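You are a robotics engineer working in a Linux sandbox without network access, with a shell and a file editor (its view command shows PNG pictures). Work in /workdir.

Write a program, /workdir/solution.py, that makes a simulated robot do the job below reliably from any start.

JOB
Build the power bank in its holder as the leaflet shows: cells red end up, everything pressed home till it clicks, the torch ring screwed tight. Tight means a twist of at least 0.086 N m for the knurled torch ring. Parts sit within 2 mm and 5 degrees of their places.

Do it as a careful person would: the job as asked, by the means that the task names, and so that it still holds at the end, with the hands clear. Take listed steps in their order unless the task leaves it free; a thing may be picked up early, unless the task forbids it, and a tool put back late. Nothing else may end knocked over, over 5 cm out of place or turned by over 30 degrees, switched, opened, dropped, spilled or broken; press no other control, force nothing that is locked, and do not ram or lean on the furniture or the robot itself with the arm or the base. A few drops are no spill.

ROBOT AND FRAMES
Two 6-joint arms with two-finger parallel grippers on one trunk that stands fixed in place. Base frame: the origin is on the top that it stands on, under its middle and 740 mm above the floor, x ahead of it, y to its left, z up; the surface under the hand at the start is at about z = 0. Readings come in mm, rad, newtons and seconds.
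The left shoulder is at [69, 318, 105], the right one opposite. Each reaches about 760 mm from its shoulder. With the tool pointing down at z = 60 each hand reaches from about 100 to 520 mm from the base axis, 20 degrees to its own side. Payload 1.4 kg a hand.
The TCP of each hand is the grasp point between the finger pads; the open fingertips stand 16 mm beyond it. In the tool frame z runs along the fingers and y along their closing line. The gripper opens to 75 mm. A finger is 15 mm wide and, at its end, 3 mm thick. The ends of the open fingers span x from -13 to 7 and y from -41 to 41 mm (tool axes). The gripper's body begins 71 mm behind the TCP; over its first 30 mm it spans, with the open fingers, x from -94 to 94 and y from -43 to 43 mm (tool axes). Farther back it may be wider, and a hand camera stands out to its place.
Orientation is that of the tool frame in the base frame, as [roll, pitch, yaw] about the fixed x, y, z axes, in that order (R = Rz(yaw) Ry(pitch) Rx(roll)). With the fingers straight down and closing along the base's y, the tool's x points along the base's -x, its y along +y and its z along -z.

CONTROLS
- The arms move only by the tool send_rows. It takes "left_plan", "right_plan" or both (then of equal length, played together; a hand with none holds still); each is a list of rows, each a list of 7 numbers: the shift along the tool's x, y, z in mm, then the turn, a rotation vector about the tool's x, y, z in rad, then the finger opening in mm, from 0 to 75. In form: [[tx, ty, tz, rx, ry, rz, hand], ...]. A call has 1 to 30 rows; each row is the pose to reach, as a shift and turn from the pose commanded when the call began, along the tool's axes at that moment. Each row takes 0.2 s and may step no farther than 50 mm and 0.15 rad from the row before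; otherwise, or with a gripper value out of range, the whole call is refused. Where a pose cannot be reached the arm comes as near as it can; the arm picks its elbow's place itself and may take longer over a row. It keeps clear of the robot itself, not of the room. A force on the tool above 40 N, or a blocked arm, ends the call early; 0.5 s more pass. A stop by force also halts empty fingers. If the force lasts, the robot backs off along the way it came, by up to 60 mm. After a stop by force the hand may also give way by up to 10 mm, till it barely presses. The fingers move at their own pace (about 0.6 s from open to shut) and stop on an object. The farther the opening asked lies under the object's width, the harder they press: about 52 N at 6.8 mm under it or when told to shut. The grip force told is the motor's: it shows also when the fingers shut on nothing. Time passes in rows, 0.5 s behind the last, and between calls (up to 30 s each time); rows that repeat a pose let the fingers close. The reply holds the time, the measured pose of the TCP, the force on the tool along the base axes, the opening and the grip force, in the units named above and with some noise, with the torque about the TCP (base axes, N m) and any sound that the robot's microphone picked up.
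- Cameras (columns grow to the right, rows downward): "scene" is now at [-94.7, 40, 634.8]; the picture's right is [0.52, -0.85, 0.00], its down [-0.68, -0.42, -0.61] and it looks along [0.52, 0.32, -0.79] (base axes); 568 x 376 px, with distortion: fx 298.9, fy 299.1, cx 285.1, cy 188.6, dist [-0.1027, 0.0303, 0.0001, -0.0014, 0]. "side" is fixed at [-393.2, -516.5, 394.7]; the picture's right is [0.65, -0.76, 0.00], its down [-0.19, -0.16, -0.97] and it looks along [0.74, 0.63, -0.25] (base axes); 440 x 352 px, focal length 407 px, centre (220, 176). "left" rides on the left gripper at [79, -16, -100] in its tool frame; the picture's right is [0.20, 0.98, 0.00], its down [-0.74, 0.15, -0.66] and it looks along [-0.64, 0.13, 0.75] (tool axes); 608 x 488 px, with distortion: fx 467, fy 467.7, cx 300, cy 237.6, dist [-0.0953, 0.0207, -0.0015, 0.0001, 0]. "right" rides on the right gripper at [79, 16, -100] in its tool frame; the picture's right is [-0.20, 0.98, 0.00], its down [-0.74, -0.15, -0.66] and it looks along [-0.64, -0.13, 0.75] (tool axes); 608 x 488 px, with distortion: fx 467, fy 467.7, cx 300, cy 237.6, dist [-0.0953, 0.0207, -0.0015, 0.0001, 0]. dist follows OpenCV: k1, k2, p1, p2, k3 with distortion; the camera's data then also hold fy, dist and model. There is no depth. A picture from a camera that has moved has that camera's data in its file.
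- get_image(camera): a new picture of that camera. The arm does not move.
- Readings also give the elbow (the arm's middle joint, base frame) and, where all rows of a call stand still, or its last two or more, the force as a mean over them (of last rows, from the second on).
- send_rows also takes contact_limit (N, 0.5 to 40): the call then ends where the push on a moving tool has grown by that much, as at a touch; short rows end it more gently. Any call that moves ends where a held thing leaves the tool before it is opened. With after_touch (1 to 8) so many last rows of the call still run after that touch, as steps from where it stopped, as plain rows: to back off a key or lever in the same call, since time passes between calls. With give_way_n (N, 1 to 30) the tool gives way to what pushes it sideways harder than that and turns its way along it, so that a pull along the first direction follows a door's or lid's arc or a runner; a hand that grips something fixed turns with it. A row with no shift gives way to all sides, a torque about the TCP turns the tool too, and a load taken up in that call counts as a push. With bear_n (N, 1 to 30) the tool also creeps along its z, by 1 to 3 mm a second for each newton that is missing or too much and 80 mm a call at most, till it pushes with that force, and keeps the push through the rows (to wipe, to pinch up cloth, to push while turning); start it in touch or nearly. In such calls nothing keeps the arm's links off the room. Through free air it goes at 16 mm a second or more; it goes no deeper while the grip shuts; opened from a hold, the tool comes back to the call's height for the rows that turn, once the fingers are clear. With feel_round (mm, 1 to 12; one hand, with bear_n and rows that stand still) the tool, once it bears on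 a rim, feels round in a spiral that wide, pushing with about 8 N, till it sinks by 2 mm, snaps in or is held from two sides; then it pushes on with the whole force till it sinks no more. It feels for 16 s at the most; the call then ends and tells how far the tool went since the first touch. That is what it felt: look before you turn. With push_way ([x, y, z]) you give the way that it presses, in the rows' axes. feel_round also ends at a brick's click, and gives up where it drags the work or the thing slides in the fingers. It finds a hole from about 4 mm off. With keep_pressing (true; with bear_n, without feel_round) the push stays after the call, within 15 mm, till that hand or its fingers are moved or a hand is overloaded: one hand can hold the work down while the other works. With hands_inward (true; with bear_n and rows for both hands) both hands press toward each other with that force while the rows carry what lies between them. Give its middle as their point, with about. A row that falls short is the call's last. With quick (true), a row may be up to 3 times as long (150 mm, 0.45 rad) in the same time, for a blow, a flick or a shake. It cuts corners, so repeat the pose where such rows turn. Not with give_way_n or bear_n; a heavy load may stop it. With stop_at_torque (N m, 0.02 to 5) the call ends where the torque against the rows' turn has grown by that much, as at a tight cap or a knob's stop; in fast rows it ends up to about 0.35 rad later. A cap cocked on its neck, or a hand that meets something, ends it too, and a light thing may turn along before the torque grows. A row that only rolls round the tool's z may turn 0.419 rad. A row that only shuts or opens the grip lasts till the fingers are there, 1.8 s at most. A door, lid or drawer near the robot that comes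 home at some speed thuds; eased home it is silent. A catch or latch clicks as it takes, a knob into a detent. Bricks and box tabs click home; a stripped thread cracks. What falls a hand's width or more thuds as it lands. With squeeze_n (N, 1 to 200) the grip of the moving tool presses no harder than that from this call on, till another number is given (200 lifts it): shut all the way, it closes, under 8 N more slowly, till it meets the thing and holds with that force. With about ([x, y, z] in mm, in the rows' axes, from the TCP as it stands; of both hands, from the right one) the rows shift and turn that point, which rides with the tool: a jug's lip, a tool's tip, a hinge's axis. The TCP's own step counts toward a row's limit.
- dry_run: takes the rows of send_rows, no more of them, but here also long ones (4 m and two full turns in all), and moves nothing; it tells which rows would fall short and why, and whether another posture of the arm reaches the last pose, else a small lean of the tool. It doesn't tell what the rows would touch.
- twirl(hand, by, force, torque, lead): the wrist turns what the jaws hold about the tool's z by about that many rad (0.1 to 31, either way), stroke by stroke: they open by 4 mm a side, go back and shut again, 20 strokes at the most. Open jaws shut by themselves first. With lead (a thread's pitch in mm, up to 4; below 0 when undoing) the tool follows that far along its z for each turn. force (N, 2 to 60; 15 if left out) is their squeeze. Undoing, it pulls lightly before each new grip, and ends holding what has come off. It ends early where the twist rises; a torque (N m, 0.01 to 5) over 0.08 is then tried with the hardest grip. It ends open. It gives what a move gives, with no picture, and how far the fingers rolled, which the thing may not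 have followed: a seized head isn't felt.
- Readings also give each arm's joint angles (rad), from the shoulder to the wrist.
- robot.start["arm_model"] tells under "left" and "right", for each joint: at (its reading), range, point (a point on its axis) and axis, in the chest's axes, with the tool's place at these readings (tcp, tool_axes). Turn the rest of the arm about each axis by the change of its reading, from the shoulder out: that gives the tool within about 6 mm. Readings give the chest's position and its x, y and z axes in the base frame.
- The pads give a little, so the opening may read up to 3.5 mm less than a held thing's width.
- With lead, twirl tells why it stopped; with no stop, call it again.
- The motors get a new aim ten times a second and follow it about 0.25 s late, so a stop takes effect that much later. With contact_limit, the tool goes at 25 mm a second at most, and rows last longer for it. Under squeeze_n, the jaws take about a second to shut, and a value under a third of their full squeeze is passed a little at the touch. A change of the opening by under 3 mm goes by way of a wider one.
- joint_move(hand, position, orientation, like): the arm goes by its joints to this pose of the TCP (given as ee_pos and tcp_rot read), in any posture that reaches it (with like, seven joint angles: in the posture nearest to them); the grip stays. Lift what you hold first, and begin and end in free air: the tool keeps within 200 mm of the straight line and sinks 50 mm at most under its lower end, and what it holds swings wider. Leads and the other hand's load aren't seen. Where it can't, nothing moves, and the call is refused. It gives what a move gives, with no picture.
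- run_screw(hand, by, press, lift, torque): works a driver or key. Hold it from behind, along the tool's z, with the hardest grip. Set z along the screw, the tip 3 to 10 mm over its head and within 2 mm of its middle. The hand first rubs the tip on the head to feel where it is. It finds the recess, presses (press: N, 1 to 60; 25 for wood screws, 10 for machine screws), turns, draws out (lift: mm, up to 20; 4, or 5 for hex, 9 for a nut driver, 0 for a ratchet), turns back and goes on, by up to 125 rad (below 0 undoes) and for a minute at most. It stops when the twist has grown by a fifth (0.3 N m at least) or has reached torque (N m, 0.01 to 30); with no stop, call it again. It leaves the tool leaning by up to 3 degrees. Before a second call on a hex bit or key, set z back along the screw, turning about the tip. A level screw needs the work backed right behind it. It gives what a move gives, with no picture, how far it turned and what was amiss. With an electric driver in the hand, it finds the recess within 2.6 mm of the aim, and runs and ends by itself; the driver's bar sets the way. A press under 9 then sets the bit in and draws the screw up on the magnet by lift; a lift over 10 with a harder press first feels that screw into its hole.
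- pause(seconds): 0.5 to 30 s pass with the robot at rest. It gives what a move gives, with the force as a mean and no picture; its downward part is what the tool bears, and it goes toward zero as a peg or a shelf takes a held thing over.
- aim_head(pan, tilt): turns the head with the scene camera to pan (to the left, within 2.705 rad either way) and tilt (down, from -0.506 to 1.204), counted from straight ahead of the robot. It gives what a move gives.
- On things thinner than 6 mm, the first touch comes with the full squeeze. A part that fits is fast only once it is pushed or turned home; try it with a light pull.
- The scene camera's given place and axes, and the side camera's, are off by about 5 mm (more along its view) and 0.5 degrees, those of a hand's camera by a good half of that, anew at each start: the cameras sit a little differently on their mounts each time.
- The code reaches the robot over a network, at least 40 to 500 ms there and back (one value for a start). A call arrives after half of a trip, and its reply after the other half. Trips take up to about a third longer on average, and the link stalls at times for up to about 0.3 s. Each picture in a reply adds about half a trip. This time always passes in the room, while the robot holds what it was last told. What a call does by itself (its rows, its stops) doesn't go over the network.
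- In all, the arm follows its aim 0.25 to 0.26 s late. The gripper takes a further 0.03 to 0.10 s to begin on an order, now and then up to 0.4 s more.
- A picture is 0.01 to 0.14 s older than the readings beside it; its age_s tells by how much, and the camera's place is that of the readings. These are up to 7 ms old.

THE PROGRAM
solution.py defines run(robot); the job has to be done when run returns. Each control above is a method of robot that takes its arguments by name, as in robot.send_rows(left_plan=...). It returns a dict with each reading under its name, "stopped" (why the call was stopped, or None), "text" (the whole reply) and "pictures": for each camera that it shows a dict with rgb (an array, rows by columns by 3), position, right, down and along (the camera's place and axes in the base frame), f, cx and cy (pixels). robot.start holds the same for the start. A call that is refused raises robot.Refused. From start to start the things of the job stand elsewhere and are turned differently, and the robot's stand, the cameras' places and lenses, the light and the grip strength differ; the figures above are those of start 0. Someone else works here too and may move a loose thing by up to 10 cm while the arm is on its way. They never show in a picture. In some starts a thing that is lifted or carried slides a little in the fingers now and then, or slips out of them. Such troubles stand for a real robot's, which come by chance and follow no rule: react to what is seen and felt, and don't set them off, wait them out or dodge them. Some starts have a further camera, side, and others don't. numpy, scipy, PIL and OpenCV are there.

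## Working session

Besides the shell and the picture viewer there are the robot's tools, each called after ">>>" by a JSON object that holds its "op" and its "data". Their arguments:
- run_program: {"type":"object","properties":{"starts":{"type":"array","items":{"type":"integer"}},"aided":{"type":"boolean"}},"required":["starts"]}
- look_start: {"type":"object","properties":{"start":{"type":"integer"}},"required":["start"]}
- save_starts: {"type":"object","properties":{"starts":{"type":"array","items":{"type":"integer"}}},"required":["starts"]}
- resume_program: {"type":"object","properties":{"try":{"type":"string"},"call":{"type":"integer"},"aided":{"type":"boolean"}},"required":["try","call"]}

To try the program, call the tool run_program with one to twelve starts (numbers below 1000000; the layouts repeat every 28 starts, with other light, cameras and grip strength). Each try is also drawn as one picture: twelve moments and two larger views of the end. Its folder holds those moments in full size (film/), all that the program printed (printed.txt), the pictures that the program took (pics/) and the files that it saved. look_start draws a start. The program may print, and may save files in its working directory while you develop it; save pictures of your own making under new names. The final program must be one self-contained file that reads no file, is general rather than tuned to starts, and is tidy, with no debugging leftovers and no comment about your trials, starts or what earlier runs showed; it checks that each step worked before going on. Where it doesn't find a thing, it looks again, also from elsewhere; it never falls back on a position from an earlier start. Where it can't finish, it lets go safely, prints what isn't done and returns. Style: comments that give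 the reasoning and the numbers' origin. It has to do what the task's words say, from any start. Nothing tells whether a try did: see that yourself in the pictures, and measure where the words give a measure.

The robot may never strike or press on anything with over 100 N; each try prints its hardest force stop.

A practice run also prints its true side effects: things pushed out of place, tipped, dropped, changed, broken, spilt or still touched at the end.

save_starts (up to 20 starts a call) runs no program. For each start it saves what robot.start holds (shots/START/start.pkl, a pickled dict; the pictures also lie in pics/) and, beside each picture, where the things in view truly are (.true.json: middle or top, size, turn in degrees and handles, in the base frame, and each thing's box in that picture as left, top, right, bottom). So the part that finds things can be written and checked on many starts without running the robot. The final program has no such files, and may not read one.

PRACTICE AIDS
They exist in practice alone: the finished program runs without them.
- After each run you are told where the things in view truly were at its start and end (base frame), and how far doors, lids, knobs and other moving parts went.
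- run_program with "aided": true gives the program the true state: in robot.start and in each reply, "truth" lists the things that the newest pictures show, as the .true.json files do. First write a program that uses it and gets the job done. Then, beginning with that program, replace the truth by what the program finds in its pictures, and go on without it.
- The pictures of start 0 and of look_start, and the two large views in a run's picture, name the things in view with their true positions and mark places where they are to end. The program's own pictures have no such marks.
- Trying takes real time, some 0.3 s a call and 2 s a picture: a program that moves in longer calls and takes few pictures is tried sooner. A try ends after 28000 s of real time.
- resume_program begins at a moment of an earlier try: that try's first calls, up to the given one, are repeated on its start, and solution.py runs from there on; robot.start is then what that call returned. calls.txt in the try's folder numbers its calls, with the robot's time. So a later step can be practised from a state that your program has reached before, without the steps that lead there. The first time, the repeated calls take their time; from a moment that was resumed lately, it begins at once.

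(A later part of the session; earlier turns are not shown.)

```bash
cd /workdir && cat src/50_find.py src/55_bench.py
```

```text
# ----------------------------------------------------------------------------
# Finding things in a picture.
# ----------------------------------------------------------------------------
def peaks(score, least, apart):
    """Rows and columns of the local maxima above least, the highest first."""
    top = (score > least) & (score == cv2.dilate(score, np.ones((apart, apart), np.uint8)))
    return sorted(zip(*np.nonzero(top)), key=lambda at: -score[at])


def find_holders(picture):
    """Poses at which the scene picture may show the holder, the likeliest first: a white frame
    that is brighter on all four sides than both the black foot in it and the mat round it."""
    step = 3.0  # mm, about a pixel
    y, x = np.meshgrid(np.arange(-750, 750, step), np.arange(100, 600, step))
    uv = picture.pixels(np.stack([x, y, np.full(x.shape, HOLDER_TOP)], -1))
    blue = np.log(sample(picture.smooth, uv)[..., 2] + 12)
    v, u = np.meshgrid(*[np.arange(-36, 37) * step] * 2)
    yaws, scores = np.arange(0, 180, 6) * DEG, []
    for yaw in yaws:
        a, b = u * np.cos(yaw) + v * np.sin(yaw), v * np.cos(yaw) - u * np.sin(yaw)

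        def mean(where):
            return cv2.filter2D(blue, -1, where.astype(np.float32) / where.sum())

        foot = np.maximum(*[mean((abs(a - s * 27) < 26) & (abs(b) < 20)) for s in (-1, 1)])
        frame = np.array([mean((abs(a - s * 68) < 5) & (abs(b) < 24)) for s in (-1, 1)]
                         + [mean((abs(b - s * 35) < 4) & (abs(a) < 60)) for s in (-1, 1)])
        mat = np.array([mean((abs(a - s * 90) < 7) & (abs(b) < 30)) for s in (-1, 1)]
                       + [mean((abs(b - s * 56) < 7) & (abs(a) < 60)) for s in (-1, 1)])
        scores.append(np.minimum(0.7 * (frame.min(0) - foot), np.median(frame - mat, 0)) * picture.sees(uv))
    scores = np.array(scores, np.float32)
    found = []
    for at in peaks(scores.max(0), 0.2, 21)[:4]:
        guess = inv(picture.pose) @ flat(x[at], y[at], 0, yaws[scores.argmax(0)[at]])
        fit = Fit(picture, holder_edges, guess, spread(4, 4, 0.1, 0.1, 0.1, 4), (3, 2))
        T = picture.pose @ fit.pose
        found.append((scores.max(0)[at] * fit.share, flat(T[0, 3], T[1, 3], 0, yaw_of(T))))
        log("holder?", vec(found[-1][1]), round(scores.max(0)[at], 2), round(fit.share, 2))  #D
    return [T for _, T in sorted(found, key=lambda pair: -pair[0])]


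class TopView:
    """A picture laid out on a level grid, in which the edges of a thing are sought at every place and turn."""

    def __init__(self, picture, step):
        self.picture, self.step, self.levels, self.maps = picture, step, {}, {}
        u, v = np.meshgrid(np.linspace(0, picture.width, 5), np.linspace(0, 0.83 * picture.height, 5))
        shown = np.vstack([picture.on_plane(np.c_[u.ravel(), v.ravel()], z)[:, :2] for z in (0, 65)])
        shown = np.clip(shown, picture.pose[:2, 3] - 420, picture.pose[:2, 3] + 420)
        low, high = shown.min(0) - 20, shown.max(0) + 20
        self.y, self.x = np.meshgrid(np.arange(low[1], high[1], step), np.arange(low[0], high[0], step))

    def level(self, z):
        """The slopes along x and y of the colours' logarithms on the plane at height z, over two steps of the grid."""
        if z not in self.levels:
            uv = self.picture.pixels(np.stack([self.x, self.y, np.full(self.x.shape, z)], -1))
            log = np.log(sample(self.picture.smooth, uv) + 12)
            shown = cv2.erode(self.picture.sees(uv).astype(np.float32), None)[..., None]
            self.levels[z] = [cv2.Sobel(log, -1, 1 - k, k, scale=0.25) * shown for k in (1, 0)]
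        return self.levels[z]

    def edge_map(self, z, colour, sector, border):
        """How well (0 to 100) an edge of this colour shows within a step of each place, facing one of 16 ways."""
        key = (round(z / 3) * 3, tuple(colour), border)
        if key not in self.maps:
            gx, gy = (slope @ np.float32(colour if colour.any() else 4 * BRIGHT) for slope in self.level(key[0]))
            strength, way = cv2.cartToPolar(-gx, -gy)
            strength = np.uint8(np.clip(250 * strength - 30, 0, 100))
            way = np.uint8(np.rint(way * 32 / np.pi))
            period = 64 if colour.any() else 32
            self.maps[key] = [np.pad(cv2.dilate(strength * ((way + np.uint8(67 - 4 * k)) % period <= 6), None), border).astype(np.uint16)
                              for k in range(16)]
        return self.maps[key][sector % 16]

    def search(self, kind, most):
        """The level poses at which the most of a kind's edges show."""
        border, (rows, columns) = int(np.linalg.norm(kind.size[:2]) / 2 / self.step) + 2, self.x.shape
        yaws = [0.0] if kind.round else np.arange(0, kind.period * DEG, 4 * self.step / kind.size[0])
        scores = np.zeros((len(yaws), rows, columns), np.uint16)
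        for score, yaw in zip(scores, yaws):
            places = np.rint(apply(turn(2, yaw), kind.template[:, :3]) / self.step).astype(int) + border
            sectors = np.rint((np.arctan2(kind.template[:, 7], kind.template[:, 6]) + yaw) * 8 / np.pi).astype(int)
            for edge, (i, j, _), sector in zip(kind.template, places, sectors):
                score += self.edge_map(edge[2] + kind.rests[0], edge[9:], sector, border)[i:i + rows, j:j + columns]
        best = cv2.GaussianBlur(scores.max(0).astype(np.float32), (0, 0), 0.7) / (100 * len(kind.template))
        return [flat(self.x[at], self.y[at], kind.rests[0], yaws[scores[:, at[0], at[1]].argmax()])
                for at in peaks(best, 0.15, int(kind.size[1] / self.step))[:most]]


class Thing:
    """A thing on the table. merit says how surely it is one, weight how well its pose is known."""

    def __init__(self, kind, pose, merit=1.0, weight=0.0):
        self.kind, self.pose, self.merit, self.weight = kind, pose, merit, weight
        self.tries = 0  # how often it was gone for in vain

    @property
    def box(self):
        return self.pose, self.kind.size


def leeway(kind):
    """How far a thing's pose may be from a guess at it. The board may lean on something; a lying cell hardly shows its height."""
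    return spread(8, 8, 6, 6, 6, 4) if kind is BOARD else spread(5, 5, 0.2 if kind is LYING_CELL else 2, 1, 1, 3)


def sightings(picture, kinds, expected=None):
    """The things of these kinds in a hand's picture; one that is expected is also sought just where it was.
    Other things that look alike fit by up to 0.6 of their edges."""
    views = {False: TopView(picture, 2.0), True: TopView(picture, 1.0)}
    for kind in kinds:
        eye, reaches = picture.pose[:3, 3], (5, 3, 2) if kind.round else (10, 6, 3, 2)
        fits = [max((Fit(picture, kind.edges, inv(picture.pose) @ shift(*(T[:3, 3] - eye) * (z - T[2, 3]) / (T[2, 3] - eye[2])) @ T, leeway(kind), reaches)
                     for z in kind.rests), key=lambda fit: fit.count) for T in views[kind.round].search(kind, kind.count + 3)]
        again = [best_fit(picture, kind.edges, inv(picture.pose) @ expected.pose, leeway(kind), (4, 8), around(4))] if expected and expected.kind is kind else []
        for fit in fits + again:
            whole, ease = fit.count / len(kind.edges(inv(fit.pose)[:3, 3])), 0.1 * (fit in again)
            if fit.share > 0.62 - ease and whole > 0.45 - ease:
                yield Thing(kind, picture.pose @ fit.pose, (2 * fit.share + whole) / 3, whole ** 2 / np.linalg.norm(fit.pose[:3, 3]))


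# A cell as one picture shows it, however it lies: the eye, the ray to the middle of the red band,
# the way across that ray in which the red end points, and whether the picture holds all of it.
Streak = collections.namedtuple("Streak", "eye ray way whole")


def streaks(picture):
    """The patches of green with red at one end that are as wide as a cell."""
    log, eye = np.log(picture.smooth + 12), picture.pose[:3, 3]
    green = (log[..., 1] - log[..., ::2].max(2) > 0.2) & picture.clear
    red = (log @ RED > 0.4) & (log[..., 1] - log[..., 2] < 0.4) & picture.clear  # and not orange
    both = cv2.morphologyEx(np.uint8(green | red), cv2.MORPH_CLOSE, np.ones((7, 7)))  # closing bridges the glint
    for outline in cv2.findContours(both, cv2.RETR_EXTERNAL, cv2.CHAIN_APPROX_SIMPLE)[0]:
        if cv2.contourArea(outline) < 200:
            continue
        patch = cv2.fillConvexPoly(np.zeros_like(both), cv2.convexHull(outline), 1) > 0
        if not 0.015 < red[patch].mean() < 0.3 or green[patch].mean() < 0.3:
            continue
        rays = picture.rays(np.argwhere(patch)[:, ::-1]) @ picture.pose[:3, :3].T
        rays /= np.linalg.norm(rays, axis=1, keepdims=True)
        ray, middle = rays[red[patch]].mean(0), rays.mean(0)
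        way, across = np.linalg.svd(rays - middle, full_matrices=False)[2][:2]
        ray -= across * ((ray - middle) @ across)
        if 13 < np.ptp(rays @ across) * (eye[2] - 25) / abs(middle[2]) < 26:
            rim = np.argwhere(cv2.dilate(np.uint8(patch), np.ones((5, 5))))[:, ::-1]
            yield Streak(eye, ray / np.linalg.norm(ray), way * np.sign((ray - middle) @ way), picture.sees(rim, 1).all())


def cell_pose(views):
    """A cell's pose from its streaks in several pictures. Each puts its axis in a plane through the eye.
    As far as they leave it open, it lies flat on the table."""
    axis = np.linalg.svd([np.cross(view.ray, view.way) for view in views] + [(0, 0, 0.04)])[2][2]
    axis *= np.sign(sum(view.way for view in views) @ axis)
    A, b = np.diag([0, 0, 1e-3]), np.array([0, 0, 9e-3])
    for view in views:
        # The band's near side lies on average 7 mm off the axis, so its ray meets the axis farther on.
        slant, across = view.ray @ axis, np.eye(3) - np.outer(view.ray, view.ray)
        A, b = A + across, b + across @ (view.eye - axis * (58.4 + 7 * slant / np.sqrt(max(1 - slant ** 2, 0.05))))
    return flat(*np.linalg.solve(A, b), np.arctan2(axis[1], axis[0])) @ turn(1, np.arccos(axis[2]))


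# ----------------------------------------------------------------------------
# The work bench: where the holder and the parts are.
# ----------------------------------------------------------------------------
# The robot's fixed parts as boxes (pose and size; round if as long as wide): the head's post, which leans back, and the arms' bases.
ROBOT = [(shift(5, 0), (115, 115, 50)), (shift(10, 0) @ turn(1, -0.2), (70, 70, 700)),
         *[(shift(*base[:2]), (100, 100, 140)) for base in ARM_BASE.values()]]


class Bench:
    # The hand's views of the holder for calibrating: the tool's yaw, outward lean and sideways lean (degrees)
    # and the camera's distance. They turn each wrist joint both ways and keep the fingers above the parts.
    VANTAGES = ((-90, 0, 0, 250), (-50, 15, 10, 260), (0, 0, -15, 240), (0, 5, 10, 270), (50, -12, 0, 225),
                (100, 10, 10, 240), (80, 0, 0, 225))

    def __init__(self, robot):
        self.robot = robot
        self.arms = [Arm(robot, hand) for hand in ARM_BASE]
        self.lenses = {}  # a picture of each hand, to tell what it would see from elsewhere
        self.calibration = None
        self.busy = None  # the arm that is not parked
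        self.seen = []  # what was taken for a loose part or a rack
        self.blocks = []  # the tray's blocks, as boxes
        self.built = []  # the parts in the holder, with their poses in its frame

    @property
    def holder(self):
        return self.calibration.holder

    @property
    def things(self):
        return [thing for kind in KINDS for thing in self.known(kind)]

    @property
    def stack(self):
        """The height of the work in the holder, with 7 mm for the pins, sockets or neck on its top part."""
        return max([19.0] + [thing.pose[2, 3] + thing.kind.size[2] + 7 for thing in self.built])

    @property
    def ceiling(self):
        """The height above which the hand and its load may cross: the tallest part, the sleeve, stands 80 high."""
        return max(95.0, self.stack + 12)

    def work_edges(self, eye):
        """The edges of the holder and of the large parts in it, less what they hide of each other."""
        owners = [(None, holder_edges(eye))]
        for thing in self.built:
            if thing.merit and thing.kind in (GREY_SPACER, ORANGE_SPACER, SLEEVE, COVER):
                owners.append((thing, moved(thing.pose, thing.kind.edges, eye)))
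        return np.vstack([edges[~self.behind(eye, edges[:, :3], [thing.box for thing in self.built if thing is not owner])]
                          for owner, edges in owners])

    @staticmethod
    def behind(eye, points, boxes):
        """Which points these boxes hide from the eye."""
        found = np.zeros(len(points), bool)
        for pose, size in boxes:
            found |= hidden(apply(inv(pose), eye), apply(inv(pose), points), np.multiply(size, (-0.5, -0.5, 0)), np.multiply(size, (0.5, 0.5, 1)))
        return found

    def park(self):
        if self.busy:
            self.busy.travel(PARKED, self.ceiling)
        self.busy = None

    def use(self, arm):
        """One arm works at a time."""
        if arm is not self.busy:
            self.park()
        self.busy = arm

    def travel(self, arm, q, opening=None):
        self.use(arm)
        if not arm.travel(q, self.ceiling, opening):
            raise Trouble("the robot itself is in the way")

    def visit(self, arm, q):
        """A picture from the posture q, or None if the robot itself is in the way."""
        self.use(arm)
        return arm.look() if arm.travel(q, self.ceiling, OPEN) else None

    def find_holder(self):
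        for arm in self.arms:
            arm.learn_aim(rise=15)
            self.travel(arm, PARKED)
            self.busy, self.lenses[arm] = None, arm.look()
        pan = self.robot.start["head pan, tilt"][0]
        for aside in (0.0, -0.6, 0.6):
            self.robot.aim_head(pan=pan + aside, tilt=0.98)
            for guess in find_holders(Picture(self.robot.get_image(camera="scene")["pictures"]["scene"]))[:2]:
                for arm in self.arms:
                    arm.model.set(0 * arm.model.errors)
                self.calibration = Calibration([arm.model for arm in self.arms], guess)
                self.arms.sort(key=lambda arm: arm.outward(guess)[1])
                if self.calibrate(self.arms[0]):
                    # The other arm joins in only where it is near enough to look at the holder.
                    if self.arms[1].outward(guess)[1] > 540 or not self.calibrate(self.arms[1]):
                        del self.arms[1]
                    return
        raise Trouble("the holder was not found")

    def calibrate(self, arm):
        """Looks at the holder from several sides, first from high up. Tells whether it is there."""
        middle = apply(self.holder, [(0, 0, HOLDER_TOP)])
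        corners = apply(self.holder, [(x, y, HOLDER_TOP) for x in (-75, 0, 75) for y in (-40, 0, 40)])
        if not any(self.view_holder(*view) for views in self.overviews(corners, [arm], 2) for view in views):
            return False
        way = arm.outward(self.holder)[0]
        for yaw, out, side, distance in self.VANTAGES:
            T = turn(2, np.arctan2(way[1], way[0])) @ turn(1, -out * DEG) @ turn(0, side * DEG) @ turn(2, yaw * DEG) @ DOWN
            ahead = apply(T @ arm.model.mount, [(0, -0.22 * distance, distance)])  # in the picture's free half
            T = shift(*(middle - ahead)[0]) @ T
            T = shift(*way * max(0, 175 - arm.outward(T @ WRIST)[1])) @ T  # keeps the wrist off the arm itself
            if arm.room(T) > -0.3:
                self.view_holder(arm, arm.aloft(arm.leaning(T), self.ceiling, finger_points(OPEN)))
        log("errors", arm.hand, (arm.model.errors / arm.model.SIGMA).round(1), vec(self.holder))  #D
        return True

    def view_holder(self, arm, q):
        """Adds a picture of the fingers and the holder to the calibration. Tells whether the holder was in it."""
        picture, calibration = self.visit(arm, q), self.calibration
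        if picture is None:
            return False
        first = not any(model is arm.model for model, *_ in calibration.holder_views)
        masked, picture.clear = picture.clear, np.ones_like(picture.clear)
        J = twists(inv(arm.model.mount))
        fit = Fit(picture, lambda eye: finger_edges(OPEN), inv(arm.model.mount), J.T @ spread(2, 2, 3, 0.3, 0.3, 0.3) @ J,
                  (20, 16, 12, 8, 5, 3, 2) if first else (6, 3, 2))
        if fit.share > 0.5:
            calibration.finger_views.append((arm.model, fit))
        fingers = fit.share  #D
        picture.clear = masked
        guess, prior = calibration.prior(arm.model, arm.q)
        fit = best_fit(picture, holder_edges, guess, prior / 4, (14,), around(9, 6 if first else 1))
        keep(arm, picture, "holder", fit=fit.pose)  #D
        log("cal", round(fingers, 2), round(fit.share, 2), fit.count, vec(inv(guess) @ fit.pose))  #D
        if fit.share < 0.62 or fit.count < 40:
            return False
        calibration.holder_views.append((arm.model, arm.q, fit))
        calibration.solve(3)
        return True

    def lookouts(self, arm):
        """Postures in which the hand's camera looks down from 300 to 400 mm, near the arm or farther out.
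        Toward the middle the head's post ends the swing."""
        inward = -1 if arm.hand == "left" else 1
        postures = ((-12, 17, 0, 22), (-12, 17, 0, 0), (2, -10, 14, 22), (8, -32, 30, 22))
        for swing, (shoulder, elbow, lean, roll), side in itertools.product(range(-119, 78, 7), postures, (-1, 1)):
            q = np.array([inward * swing, shoulder, elbow, -lean - shoulder - elbow, roll * side, -90 * side]) * DEG
            q = arm.leaning(arm.model.tool(q))
            if (roll or swing > 60) and self.clearance(apply(arm.model.tool(q), BODY), self.fixtures()) > 45:
                yield q

    def overviews(self, points, arms, rounds):
        """Rounds of few lookouts (arm and joints); with each round every point is seen from one place more."""
        choices, shown = [], []
        for arm in arms:
            lens = self.lenses[arm]
            margin = cv2.distanceTransform(np.pad(lens.clear, 1).astype(np.uint8), cv2.DIST_L2, 3)
            for q in self.lookouts(arm):
                P = apply(inv(arm.model.tool(q) @ arm.model.mount), points)
                inside = sample(margin, lens.project(P)[None] + 1)[0]
                choices.append((arm, q))
                shown.append((inside > 30) * (P[:, 2] < 520) * (1 + inside / 3000))
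        shown, wanted = np.array(shown), np.zeros(len(points))
        for _ in range(rounds):
            wanted, picked = wanted + 1, []
            while (shown @ (wanted > 0)).max() > 0.004 * len(points):
                best = (shown @ (wanted > 0)).argmax()
                wanted, shown[best] = wanted - (shown[best] > 0), 0
                picked.append(choices[best])
            yield sorted(picked, key=lambda view: (view[0] is not self.busy, view[1][5], view[1][0] * view[1][5]))

    def fixtures(self):
        """What stands in the room: the robot, the leaflet on its stand behind the holder, and the walls at their nearest."""
        x, y = self.holder[:2, 3]
        return [*ROBOT, (shift(x + 270, y + 35) @ turn(1, 0.2) @ shift(200), (400, 490, 900)),
                (shift(x + 620, y), (400, 3000, 900)), (shift(x, y + 750), (3000, 400, 900))]

    def holder_boxes(self):
        return [(self.holder, (150, 80, 15)), (self.holder, (117, 54, self.stack))]

    def obstacles(self, *ignored):
        return self.fixtures() + self.holder_boxes() + self.blocks + [thing.box for thing in self.things if thing not in ignored]

    @staticmethod
    def clearance(points, boxes):
        """The least distance of the points from the boxes; below 0 inside one."""
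        least = np.inf
        for pose, size in boxes:
            out = abs(apply(inv(pose), points) - (0, 0, size[2] / 2))
            out = np.c_[np.hypot(*out.T[:2]), out[:, 2]] - np.array(size[1:]) / 2 if size[0] == size[1] else out - np.array(size) / 2
            least = min(least, (np.linalg.norm(np.maximum(out, 0), axis=1) + np.minimum(out.max(1), 0)).min())
        return least

    def zone(self):
        """Points all over the stretch of table on which the job's parts may lie."""
        x, y = self.holder[:2, 3]
        points = np.array([(a, b, 30.0) for a in np.arange(-20, x + 330, 25) for b in np.arange(y - 420, y + 360, 25)])
        return points[np.min([np.linalg.norm(points[:, :2] - base[:2], axis=1) for base in [*ARM_BASE.values(), (0, 0)]], 0) > 70]

    def wanted(self, kind):
        if kind is LYING_CELL:  # a standing one can look the same, so these are sought only when none stands any more
            return self.wanted(CELL) if len(self.built) > 1 and not self.known(CELL) else 0
        return kind.count - sum(thing.kind is kind for thing in self.built)

    def known(self, kind, least=0.0):
        """The surest things of a kind, as many as the job still has."""
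        found = sorted((thing for thing in self.seen if thing.kind is kind and thing.merit > least), key=lambda thing: -thing.merit)
        return found if kind is CELL and self.wanted(kind) else found[:self.wanted(kind)]

    def note(self, picture, expected=None):
        """Brings the list of things up to date with a picture, and gives those that it shows."""
        shown = []
        for new in sorted(sightings(picture, [kind for kind in KINDS if self.wanted(kind)], expected), key=lambda thing: -thing.merit):
            if self.clearance([new.pose[:3, 3] * (1, 1, 0) + (0, 0, 7)], self.fixtures() + self.holder_boxes()) < 0:
                continue  # the work itself, or a drawing on the leaflet
            same = [thing for thing in self.seen if thing.kind is new.kind and apart(thing.pose, new.pose) < 16 + new.kind.size[0] / 6]
            old = min(same, key=lambda thing: apart(thing.pose, new.pose), default=None)
            if old is None:
                self.seen.append(new)
            elif old not in shown:
                old.merit = max(old.merit, new.merit)
                if new.weight > 0.5 * old.weight:
                    old.pose, old.weight = new.pose, new.weight
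            shown.append(old or new)
        for thing in [thing for thing in self.seen if thing not in shown and thing.kind is not RACK]:
            top = apply(thing.pose, thing.kind.corners[thing.kind.corners[:, 2] > 0] * (1.3, 1.3, 1))
            clear = picture.sees(picture.pixels(top), 15) & ~self.behind(picture.pose[:3, 3], top, self.obstacles(thing))
            if clear.all() and 60 < apply(inv(picture.pose), top)[:, 2].mean() < 270:
                self.seen.remove(thing)  # it would be in plain view, so it is gone
        return shown

    def survey(self, points, rounds, counts):
        """Looks over these points of the table, round by round, till so many things of each kind are known.
        Within a round only sure ones count: the best false sightings reach a merit of 0.8."""
        def enough(least):
            return all(len(self.known(kind, least)) >= count for kind, count in counts.items()) or self.known(LYING_CELL, least)

        for views in self.overviews(points, self.arms, rounds) if len(points) and not enough(0) else ():
            for view in itertools.takewhile(lambda view: not enough(0.8), views):
                picture = self.visit(*view)
                if picture:
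                    self.note(picture)
                    keep(view[0], picture, "survey")  #D
            log(" surveyed", [len(self.known(kind)) for kind in counts])  #D
            if enough(0):
                break

    def take_stock(self):
        self.survey(self.zone(), 2, {kind: kind.count for kind in KINDS})
        # The tray's three blocks stand in a row, 74 mm apart, with the contact plates on the first two.
        for blue, red in itertools.product(self.known(BLUE_PLATE), self.known(RED_PLATE)):
            if abs(apart(blue.pose, red.pose) - 74) < 12:
                side = np.sign((inv(blue.pose) @ red.pose)[1, 3])
                tray = flat(*red.pose[:2, 3], 0, yaw_of(blue.pose) + wrap(yaw_of(red.pose) - yaw_of(blue.pose), np.pi) / 2)
                self.blocks = [(tray, (140, 214, 3)), (tray @ shift(0, 74 * side), (44, 24, 12))]

    def search(self, kind, near):
        """Looks for a thing that is missing: first round the place where it last was, then everywhere."""
        zone = self.zone()
        self.survey(zone[np.linalg.norm((zone - near[:3, 3])[:, :2], axis=1) < 125], 2, {kind: 1})
        self.survey(zone, 3, {kind: 1})

    def fix(self, arm, picture):
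        """Corrects the arm's pose by a picture of the work."""
        prior = self.calibration.prior(arm.model, arm.q)[1] / 4 if arm.sure is None else arm.sure
        guess = inv(picture.pose) @ self.holder
        fit = best_fit(picture, self.work_edges, guess, prior, (4, 10))
        keep(arm, picture, "fix", fit=fit.pose, built=[(t.kind.name, t.pose) for t in self.built])  #D
        log(" fix", round(fit.share, 2), fit.count, vec(inv(guess) @ fit.pose), "sd", np.sqrt(np.diag(np.linalg.inv(fit.info + prior)))[:3])  #D
        if fit.count > 8 and fit.share > 0.45 + 3 / fit.count:
            if arm.sure is None and fit.count > 20:
                self.calibration.holder_views.append((arm.model, arm.q, fit))
                self.calibration.solve(1)
            arm.local = self.holder @ inv(arm.model.tool(arm.q) @ arm.model.mount @ fit.pose)
            arm.sure = np.linalg.inv(np.linalg.inv(prior + fit.info) + self.calibration.expect(arm.model, arm.q)[2])
            picture.pose = arm.pose @ arm.model.mount
```

```bash
cd /workdir && cat src/60_plan.py
```

```text
# ----------------------------------------------------------------------------
# Picking things up.
# ----------------------------------------------------------------------------
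# A way to take a thing. The tool's pose hold counts from the thing's frame turned by yaw, which is to end at goal.
# So does slab, the frame of what the pads press on, across its y axis; that is width thick.
Grip = collections.namedtuple("Grip", "cost arm yaw hold slab width opening goal")
# What can be gripped crosswise if a thing lies too far off to be taken by its sides: the sleeve's end walls,
# the board's sockets and the cover's neck. Their place along the thing, their width, and the fingertips' height.
HANDLES = {SLEEVE: (57, 2, 66), BOARD: (40, 9, 7.5), COVER: (0, 26, 11.5)}


def hold_at(along, height, pitch=0.0):
    """The tool's pose with its fingertips there, closing across the x axis and pitched about the closing line."""
    return shift(along, 0, height) @ turn(1, -pitch) @ DOWN @ shift(z=-TIP[2, 3])


def holds(thing, steep):
    """The holds on a thing, each with a cost: best in the middle and upright. Steep ones reach farther out or farther in,
    but the camera then cannot guide the thing into its place."""
    kind = thing.kind
    tip = 0.3 if kind.tip < 0 and thing.pose[2, 3] < 7 else kind.tip  # a thin plate that lies flat on the table
    pitches = (0, 10, -10, 20) + (-20, 30, -30, 38, -40, 46) * (steep or kind is LYING_CELL)
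    alongs = (0,) if kind.round else (0, -15, 15) + (-28, 28) * steep
    rolls = (0, -10, 10, -18, 18) if kind is SLEEVE else (0,)  # the tall sleeve rights itself between the pads
    ways = [(turn(2, side * DEG), kind.size[1], tip, along, roll, 0) for side in range(0, kind.period, 180) for along in alongs for roll in rolls]
    if steep and kind in HANDLES:
        x, width, tip = HANDLES[kind]
        ways += [(flat(x, 0, 0, side * DEG), width, tip, 0, 0, 5) for side in (-90, 90)]
    for (slab, width, tip, along, roll, cost), pitch in itertools.product(ways, pitches):
        middle, lowest = shift(z=(tip + kind.size[2]) / 2), apply(hold_at(0, 0, pitch * DEG), FINGER)[:, 2].min()
        hold = slab @ middle @ turn(0, roll * DEG) @ inv(middle) @ hold_at(along, tip - lowest, pitch * DEG)
        if Bench.clearance(apply(hold, BODY), [(np.eye(4), kind.size)]) > 6:
            yield cost + abs(pitch) / 7 + abs(along) / 10 + abs(roll) / 5, hold, slab, width


def crowding(T):
    """A cost for the hand coming within 70 mm of the robot, where more and more poses are refused."""
    return max(0.0, 70 - Bench.clearance(apply(T, BODY), ROBOT)) ** 2 / 400


def strain(arm, T):
    """A cost for working at this tool pose and just above it, which grows as a joint nears its end."""
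    room = min(arm.room(T), arm.room(shift(z=15) @ T))
    if room < 0.05 or arm.room(shift(*8 * arm.outward(T)[0]) @ shift(z=15) @ T) < 0 or apply(T, BODY)[:, 2].min() < 8:
        return np.inf
    return 12 * max(0.0, 0.25 - room) + crowding(T)


class Handler(Bench):
    def grips(self, thing, goals, steep=False, ignored=None):
        """The ways to take a thing and bring it to one of the goals, the best first."""
        kind, found = thing.kind, []
        boxes = [box for box in self.obstacles(thing, ignored) if self.clearance([thing.pose[:3, 3]], [box]) < 220]
        loose = [other.box for other in self.things if other not in (thing, ignored) and other.kind is not RACK]
        top = kind.corners[kind.corners[:, 2] > 0] * (0.8, 0.6, 1)
        if min(self.clearance(apply(thing.pose @ shift(z=z), top), loose) for z in (2, 6)) < 0:
            return []  # something lies on it
        for arm, (cost, hold, slab, width) in itertools.product(self.arms, holds(thing, steep)):
            openings = (width + 22,) if kind is SLEEVE else (width + 16, width + 9)
            starts = [(yaw, strain(arm, thing.pose @ turn(2, yaw) @ hold)) for yaw in np.arange(0, 360, kind.period) * DEG]
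            ends = [strain(arm, goal @ hold) for goal in goals] if min(effort for _, effort in starts) < np.inf else []
            for yaw, effort in starts:
                T = thing.pose @ turn(2, yaw) @ hold
                effort += cost + min(ends, default=np.inf) + (arm is not self.busy) + 2 * (arm is not self.arms[0])
                for narrow, opening in enumerate(openings if effort < np.inf else ()):
                    gap = self.clearance(apply(T, np.vstack([finger_points(opening), BODY])), boxes)
                    if gap > 1.5:
                        total = effort + 3 * narrow + 0.1 * max(0, 11 - gap) ** 2 + 0.2 * abs(arm.joints(T)[5])
                        found.append(Grip(total, arm, yaw, hold, slab, width, opening, goals[np.argmin(ends)]))
                    if gap > 11:
                        break
        return sorted(found, key=lambda grip: grip.cost)

    def allowed(self, plans):
        """Of plans (anything, an arm, its tool poses and its opening) the first in which the robot is not in its own way.
        One that is much like a refused one is passed over."""
        refused = []
        for plan, arm, poses, opening in plans:
            postures = [arm.joints(T) for T in poses if arm.room(T) > 0.02]
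            if len(refused) < 30 and not any(abs(postures[0] - q).max() < 6 * DEG for q in refused):
                self.use(arm)
                if arm.can_reach(postures, opening, self.ceiling):
                    return plan
                refused.append(postures[0])
        return None

    def choose(self, thing, grips):
        """The first of the grips that the robot allows, with 4 mm to spare all round."""
        near = [shift(*offset) @ thing.pose for offset in ((0, 0, 20), (4, 0, 0), (0, 4, 0), (-4, 0, 0), (0, -4, 0))]
        return self.allowed((grip, grip.arm, [T @ turn(2, grip.yaw) @ grip.hold for T in near], grip.opening) for grip in grips)

    def look_over(self, arm, box, yaw):
        """A picture that shows the top of a box clear of the fingers, from near by and if it can be with the hand turned by yaw."""
        (pose, size), lens, hand = box, self.lenses[arm], np.vstack([finger_points(OPEN), BODY])
        points = apply(pose, [(x * (size[0] / 2 + 4), y * (size[1] / 2 + 4), size[2]) for x, y in around(1)])
        way, height, views = arm.outward(pose)[0], max(self.ceiling + 2, points[0, 2] + 28), []
        yaws = [yaw, *np.arctan2(way[1], way[0]) + np.array([0, -60, 60, -110, 110]) * DEG]
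        for turned, back, aside in itertools.product(yaws, (0, 20, 40, 65, 95, 130), (0, -45, 45, -90, 90)):
            q = arm.aloft(arm.leaning(flat(*pose[:2, 3], 0, turned) @ shift(-back, aside) @ hold_at(0, height)), self.ceiling, hand)
            T = arm.model.tool(q)
            shown = lens.sees(lens.project(apply(inv(T @ arm.model.mount), points)), 25).mean()
            if self.clearance(apply(T, BODY), self.fixtures()) > 5:
                views.append((crowding(T) + np.hypot(back, aside) / 40 + 2 * abs(wrap(turned - yaw)) - 20 * shown, q))
        for _, q in sorted(views, key=lambda view: view[0])[:12]:
            picture = self.visit(arm, q)
            if picture:
                return picture
        raise Trouble("the robot itself is in the way")

    def inspect(self, thing, arm, yaw):
        """Looks at a thing from near by, as it may have been moved. Tells whether it is still there."""
        picture = self.look_over(arm, thing.box, yaw)
        before = thing.pose  #D
        there = thing in self.note(picture, thing)
        keep(arm, picture, thing.kind.name, fit=inv(picture.pose) @ thing.pose)  #D
        log(" inspect", there, vec(thing.pose), "moved", (thing.pose - before)[:3, 3], "things", len(self.things))  #D
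        if not there and thing in self.seen:
            self.seen.remove(thing)
        return there

    def pick(self, thing, grip):
        arm, kind = grip.arm, thing.kind
        log(" grip", round(grip.cost, 1), arm.hand, vec(grip.hold @ shift(z=16.6) @ DOWN), grip.opening, "q", arm.joints(thing.pose @ turn(2, grip.yaw) @ grip.hold) / DEG)  #D
        pose = thing.pose @ turn(2, grip.yaw)
        over = max(14, kind.size[2] - (grip.hold @ TIP)[2, 3] + 8)
        self.travel(arm, arm.leaning(shift(z=over) @ pose @ grip.hold), grip.opening)
        picture = arm.look()
        fit = best_fit(picture, kind.edges, inv(picture.pose) @ pose, leeway(kind), (4, 8, 20), kind.offsets)
        keep(arm, picture, kind.name, fit=fit.pose)  #D
        log(" close", round(fit.share, 2), fit.count, vec(inv(pose) @ picture.pose @ fit.pose))  #D
        if fit.share < 0.45:
            raise Trouble(f"the {kind.name} is not where it was")
        pose = picture.pose @ fit.pose
        if kind is REFLECTOR and pose[2, 3] < 20:
            pose = self.feel_table(arm, picture, pose, grip.hold)
        thing.pose, thing.weight, goal = pose, 0.0, pose @ grip.hold
        arm.follow([arm.leaning(shift(z=z) @ goal) for z in np.arange(over - 3, 15, -20)] + [arm.joints(goal)], 0.22)
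        for _ in range(3):
            arm.line_up(TIP, goal @ TIP, 1.5, 2 * DEG)
            if abs((arm.pose - goal)[2, 3]) < 0.9:
                break
            arm.lower(TIP, goal @ TIP)
        hold = inv(pose) @ arm.pose
        log(" at", vec(inv(grip.hold) @ hold))  #D
        arm.grip(0, squeeze_n=200)
        if not -4.5 < arm.width - grip.width < 1.5:
            arm.grip(grip.opening)
            raise Trouble(f"the fingers missed the {kind.name}")
        # The pads centre the thing and turn it square to them.
        hold = inv(grip.slab) @ hold
        along, _, height = apply(hold, (0, 0, TIP[2, 3]))
        arm.thing, arm.girth = thing, grip.width
        arm.held = inv(grip.slab @ hold_at(along, height, np.arctan2(hold[0, 2], -hold[2, 2])))
        self.seen.remove(thing)
        arm.follow([arm.leaning(shift(z=z) @ arm.pose) for z in (12, 26)], 0.3)
        self.weigh_up(arm)

    @staticmethod
    def feel_table(arm, picture, pose, hold):
        """The camera cannot tell how far off a small mirror is, so the open fingers touch what it stands on.
        Gives its pose, moved along the line of sight to that height."""
        pose = flat(*pose[:3, 3], yaw_of(pose))
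        for z in range(-10, -22, -3):
            goal = shift(z=z) @ pose @ hold
            arm.straight(goal, pace=0.12, free=False)
            if (arm.pose - goal)[2, 3] > 3.5:
                break
        arm.push(0, TIP, 0)
        sight = pose[:3, 3] + (0, 0, REFLECTOR.size[2]) - picture.pose[:3, 3]
        log(" table", z, (arm.pose @ TIP - pose)[2, 3], (arm.pose @ TIP)[2, 3])  #D
        return shift(*sight / sight[2] * (arm.pose @ TIP - pose)[2, 3]) @ pose

    def weigh_up(self, arm):
        """Measures how the thing sits in the fingers: it may slide along the pads, or turn between them."""
        kind, picture = arm.thing.kind, arm.look()
        J = twists(shift(z=-12) @ arm.held)
        prior = spread(3, 0.2, 0.03, 0.1, 0.1, 0.1) if kind is REFLECTOR else J.T @ spread(3, 0.3, 2, 1.5, 2, 0.5) @ J
        guess, slid = inv(arm.model.mount) @ arm.held, [(0, 0, -z) for z in np.arange(10, kind.size[2] - kind.tip, 10)]
        fit = best_fit(picture, kind.held_edges, guess, prior, (4, 14, 30), kind.offsets + slid)
        keep(arm, picture, kind.name, fit=fit.pose)  #D
        log(" held", round(fit.share, 2), fit.count, vec(inv(guess) @ fit.pose), arm.width)  #D
        if fit.share > (0.45 if kind in (SLEEVE, REFLECTOR) else 0.7):
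            arm.held = arm.model.mount @ fit.pose
        blot(picture, apply(inv(arm.model.mount) @ arm.held, kind.corners), 4)
        arm.view = picture

    def free_spots(self, kind):
        """Poses on the bare table near the holder at which such a thing would lie clear of all else, the roomiest first."""
        spots, boxes = [], self.obstacles()
        for x, y in itertools.product(range(-180, 200, 20), range(-280, 300, 20)):
            middle = shift(x, y) @ shift(*self.holder[:2, 3])
            if middle[0, 3] > 130 and self.clearance([middle[:3, 3]], boxes) > kind.size[1] / 2 + 12:
                for yaw in range(0, kind.period, 30):
                    gap = self.clearance(apply(middle @ turn(2, yaw * DEG), kind.corners), boxes)
                    if gap > 12:
                        spots.append((np.hypot(x, y) / 10 - min(gap, 32), middle @ turn(2, yaw * DEG)))
        return [spot for _, spot in sorted(spots, key=lambda pair: pair[0])]

    @staticmethod
    def turnings(kind, poses):
        """These poses in all the turns in which a thing of this kind is the same."""
        return [pose @ turn(2, yaw * DEG) for pose in poses for yaw in range(0, 360, max(30, kind.period))]

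    def put_down(self, arm, spot):
        thing = arm.thing
        self.travel(arm, arm.joints(shift(z=12) @ spot @ inv(arm.held)))
        self.weigh_up(arm)
        arm.straight(shift(z=3) @ spot @ inv(arm.held), pace=0.15, free=False)
        arm.push(2, TIP, 5)
        thing.pose, thing.weight = arm.pose @ arm.held, 0.0
        if tilt_of(spot) > 1:  # a cell that is stood up
            thing = Thing(CELL, flat(*(thing.pose @ TOPPLED)[:2, 3]))
        self.seen.append(thing)
        arm.let_go(22 if thing.kind is CELL else 12)

    def recover(self):
        """After a trouble: notes a thing that fell, gets clear, and puts down what is still held."""
        arm, thing = self.busy, self.busy.thing
        if thing and arm.width < 0.6 * arm.girth - 0.9:
            fell = arm.pose @ arm.held
            thing.pose, thing.weight, arm.thing = flat(*fell[:2, 3], thing.kind.rests[0], yaw_of(fell)), 0.0, None
            self.seen.append(thing)
        arm.follow(arm.way_up(arm.q, self.ceiling, arm.load, False), 0.6, free=False)
        if arm.astray:
            arm.learn_aim(5)
        if arm.thing:
            hand, boxes = np.vstack([finger_points(arm.girth + 12), BODY]), self.obstacles()
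            for spot in self.turnings(thing.kind, self.free_spots(thing.kind)):
                T = spot @ inv(arm.held)
                if strain(arm, T) < 1 and self.clearance(apply(T, hand), boxes) > 8 and arm.can_reach([arm.joints(T)], 0, self.ceiling):
                    return self.put_down(arm, spot)
            raise Trouble(f"there is no room to put the {thing.kind.name} down")

    def take(self, thing, goals, steep=False):
        """Looks at a thing, and picks it up if it is still there and can be brought to one of the goals. Gives the grip."""
        grip = self.choose(thing, self.grips(thing, goals, steep))
        arm = grip.arm if grip else min(self.arms, key=lambda arm: arm.outward(thing.pose)[1])
        way = (thing.pose @ turn(2, grip.yaw) @ grip.hold @ DOWN)[:, 0] if grip else arm.outward(thing.pose)[0]
        if not self.inspect(thing, arm, np.arctan2(way[1], way[0])):
            return None
        grip = self.choose(thing, [other for other in self.grips(thing, goals, steep) if other.arm is arm])
        if grip:
            self.pick(thing, grip)
        return grip

    def shift_aside(self, thing, goals):
        """Carries a thing to a free spot; with goals, to one from which it can be brought to them. Tells whether it is gone."""
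        spots = self.free_spots(thing.kind)
        if goals:
            dearest = 12 if thing.kind is LYING_CELL else 6
            spots = (spot for spot in spots[:150] if any(grip.cost < dearest for grip in self.grips(Thing(thing.kind, spot), goals, ignored=thing)))
        spots = self.turnings(thing.kind, itertools.islice(spots, 5 if thing.kind.round else 20))
        if not self.grips(thing, spots, True):
            return False
        grip = self.take(thing, spots, True)
        if grip:
            self.put_down(grip.arm, grip.goal)
        return bool(grip) or thing not in self.seen

    def rake(self, thing):
        """Draws a low thing that cannot be gripped 60 mm over the table, with the shut fingertips on it. Tells whether it could."""
        arm, kind = min(self.arms, key=lambda arm: arm.outward(thing.pose)[1]), thing.kind
        way, reach = arm.outward(thing.pose)
        top = flat(*apply(thing.pose, (-0.2 * kind.size[0] * np.sign(way @ thing.pose[:3, 0]), 0, kind.size[2])), np.arctan2(way[1], way[0]))
        hand, boxes, plans = np.vstack([finger_points(0), BODY]), self.obstacles(thing), []
        for pitch, yaw, heading in itertools.product(range(-34, 47, 10), (0, -30, 30), np.arange(0, 360, 20) * DEG):
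            T, draw = top @ turn(2, yaw * DEG) @ hold_at(0, 0, pitch * DEG), shift(60 * np.cos(heading), 60 * np.sin(heading))
            cost = strain(arm, T) + strain(arm, draw @ T) + abs(pitch) / 10 + abs(arm.outward(draw @ top)[1] - 300) / 5
            if (cost < np.inf and min(self.clearance(apply(U, hand), boxes) for U in (T, draw @ T)) > 5
                    and self.clearance(apply(draw @ thing.pose, kind.corners), boxes) > 8):
                plans.append((cost, T, draw))
        plans.sort(key=lambda plan: plan[0])
        plan = self.allowed(((T, draw), arm, (shift(z=14) @ T, T, draw @ T), 0) for _, T, draw in plans if kind.size[2] < 20)
        if plan:
            T, draw = plan
            log(" rake", kind.name, vec(T), draw[:2, 3])  #D
            self.travel(arm, arm.joints(shift(z=14) @ T), 0)
            arm.straight(shift(z=-3) @ T, pace=0.15, free=False, bear=3)
            arm.straight(draw @ shift(z=-3) @ T, pace=0.15, free=False, bear=3)
            thing.pose, thing.weight = draw @ thing.pose, 0.0
        return bool(plan)

    def make_way(self, thing, goals):
        """Does something about a thing that cannot be brought to its goal as it lies."""
        log(" make way", thing.kind.name)  #D
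        if self.shift_aside(thing, goals):
            return
        spots = self.turnings(thing.kind, [thing.pose])
        hemmed_in = not self.choose(thing, self.grips(thing, spots, True))
        for other in sorted(self.things, key=lambda other: apart(other.pose, thing.pose))[1:5] if hemmed_in else ():
            if other.kind is not RACK and self.choose(thing, self.grips(thing, spots, True, other)) and self.shift_aside(other, None):
                return
        if not self.rake(thing):
            raise Trouble(f"the {thing.kind.name} cannot be gripped where it lies")

    def stand_up_cell(self):
        """The hand takes a fallen cell leaning toward its red end, and leans the other way to set it down."""
        boxes, spots = self.obstacles(), []
        for spot in self.free_spots(CELL):
            if len(spots) < 6 and all(apart(spot, other) > 70 for other in spots) and self.clearance([spot[:3, 3] + (0, 0, 30)], boxes) > 30:
                spots.append(spot)
        grip = self.fetch(LYING_CELL, [spot @ inv(TOPPLED) for spot in self.turnings(CELL, spots)])
        self.put_down(grip.arm, grip.goal)

    def fetch(self, kind, goals):
        """Takes up a thing of this kind so that it can be brought to one of the goals. Gives the grip."""
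        def cost(thing):
            return min([grip.cost for grip in self.grips(thing, goals)] + [50]) + 5 * thing.tries + apart(thing.pose, self.holder) / 200

        near = self.holder
        for _ in range(7):
            self.search(kind, near)
            if kind is CELL and self.known(LYING_CELL):
                self.stand_up_cell()
            if not self.known(kind):
                raise Trouble(f"no {kind.name} was found")
            thing = min(self.known(kind), key=cost)
            near, thing.tries = thing.pose, thing.tries + 1
            grip = self.take(thing, goals)
            if grip:
                return grip
            if thing in self.seen:
                self.make_way(thing, goals)
        raise Trouble(f"the {kind.name} could not be picked up")
```

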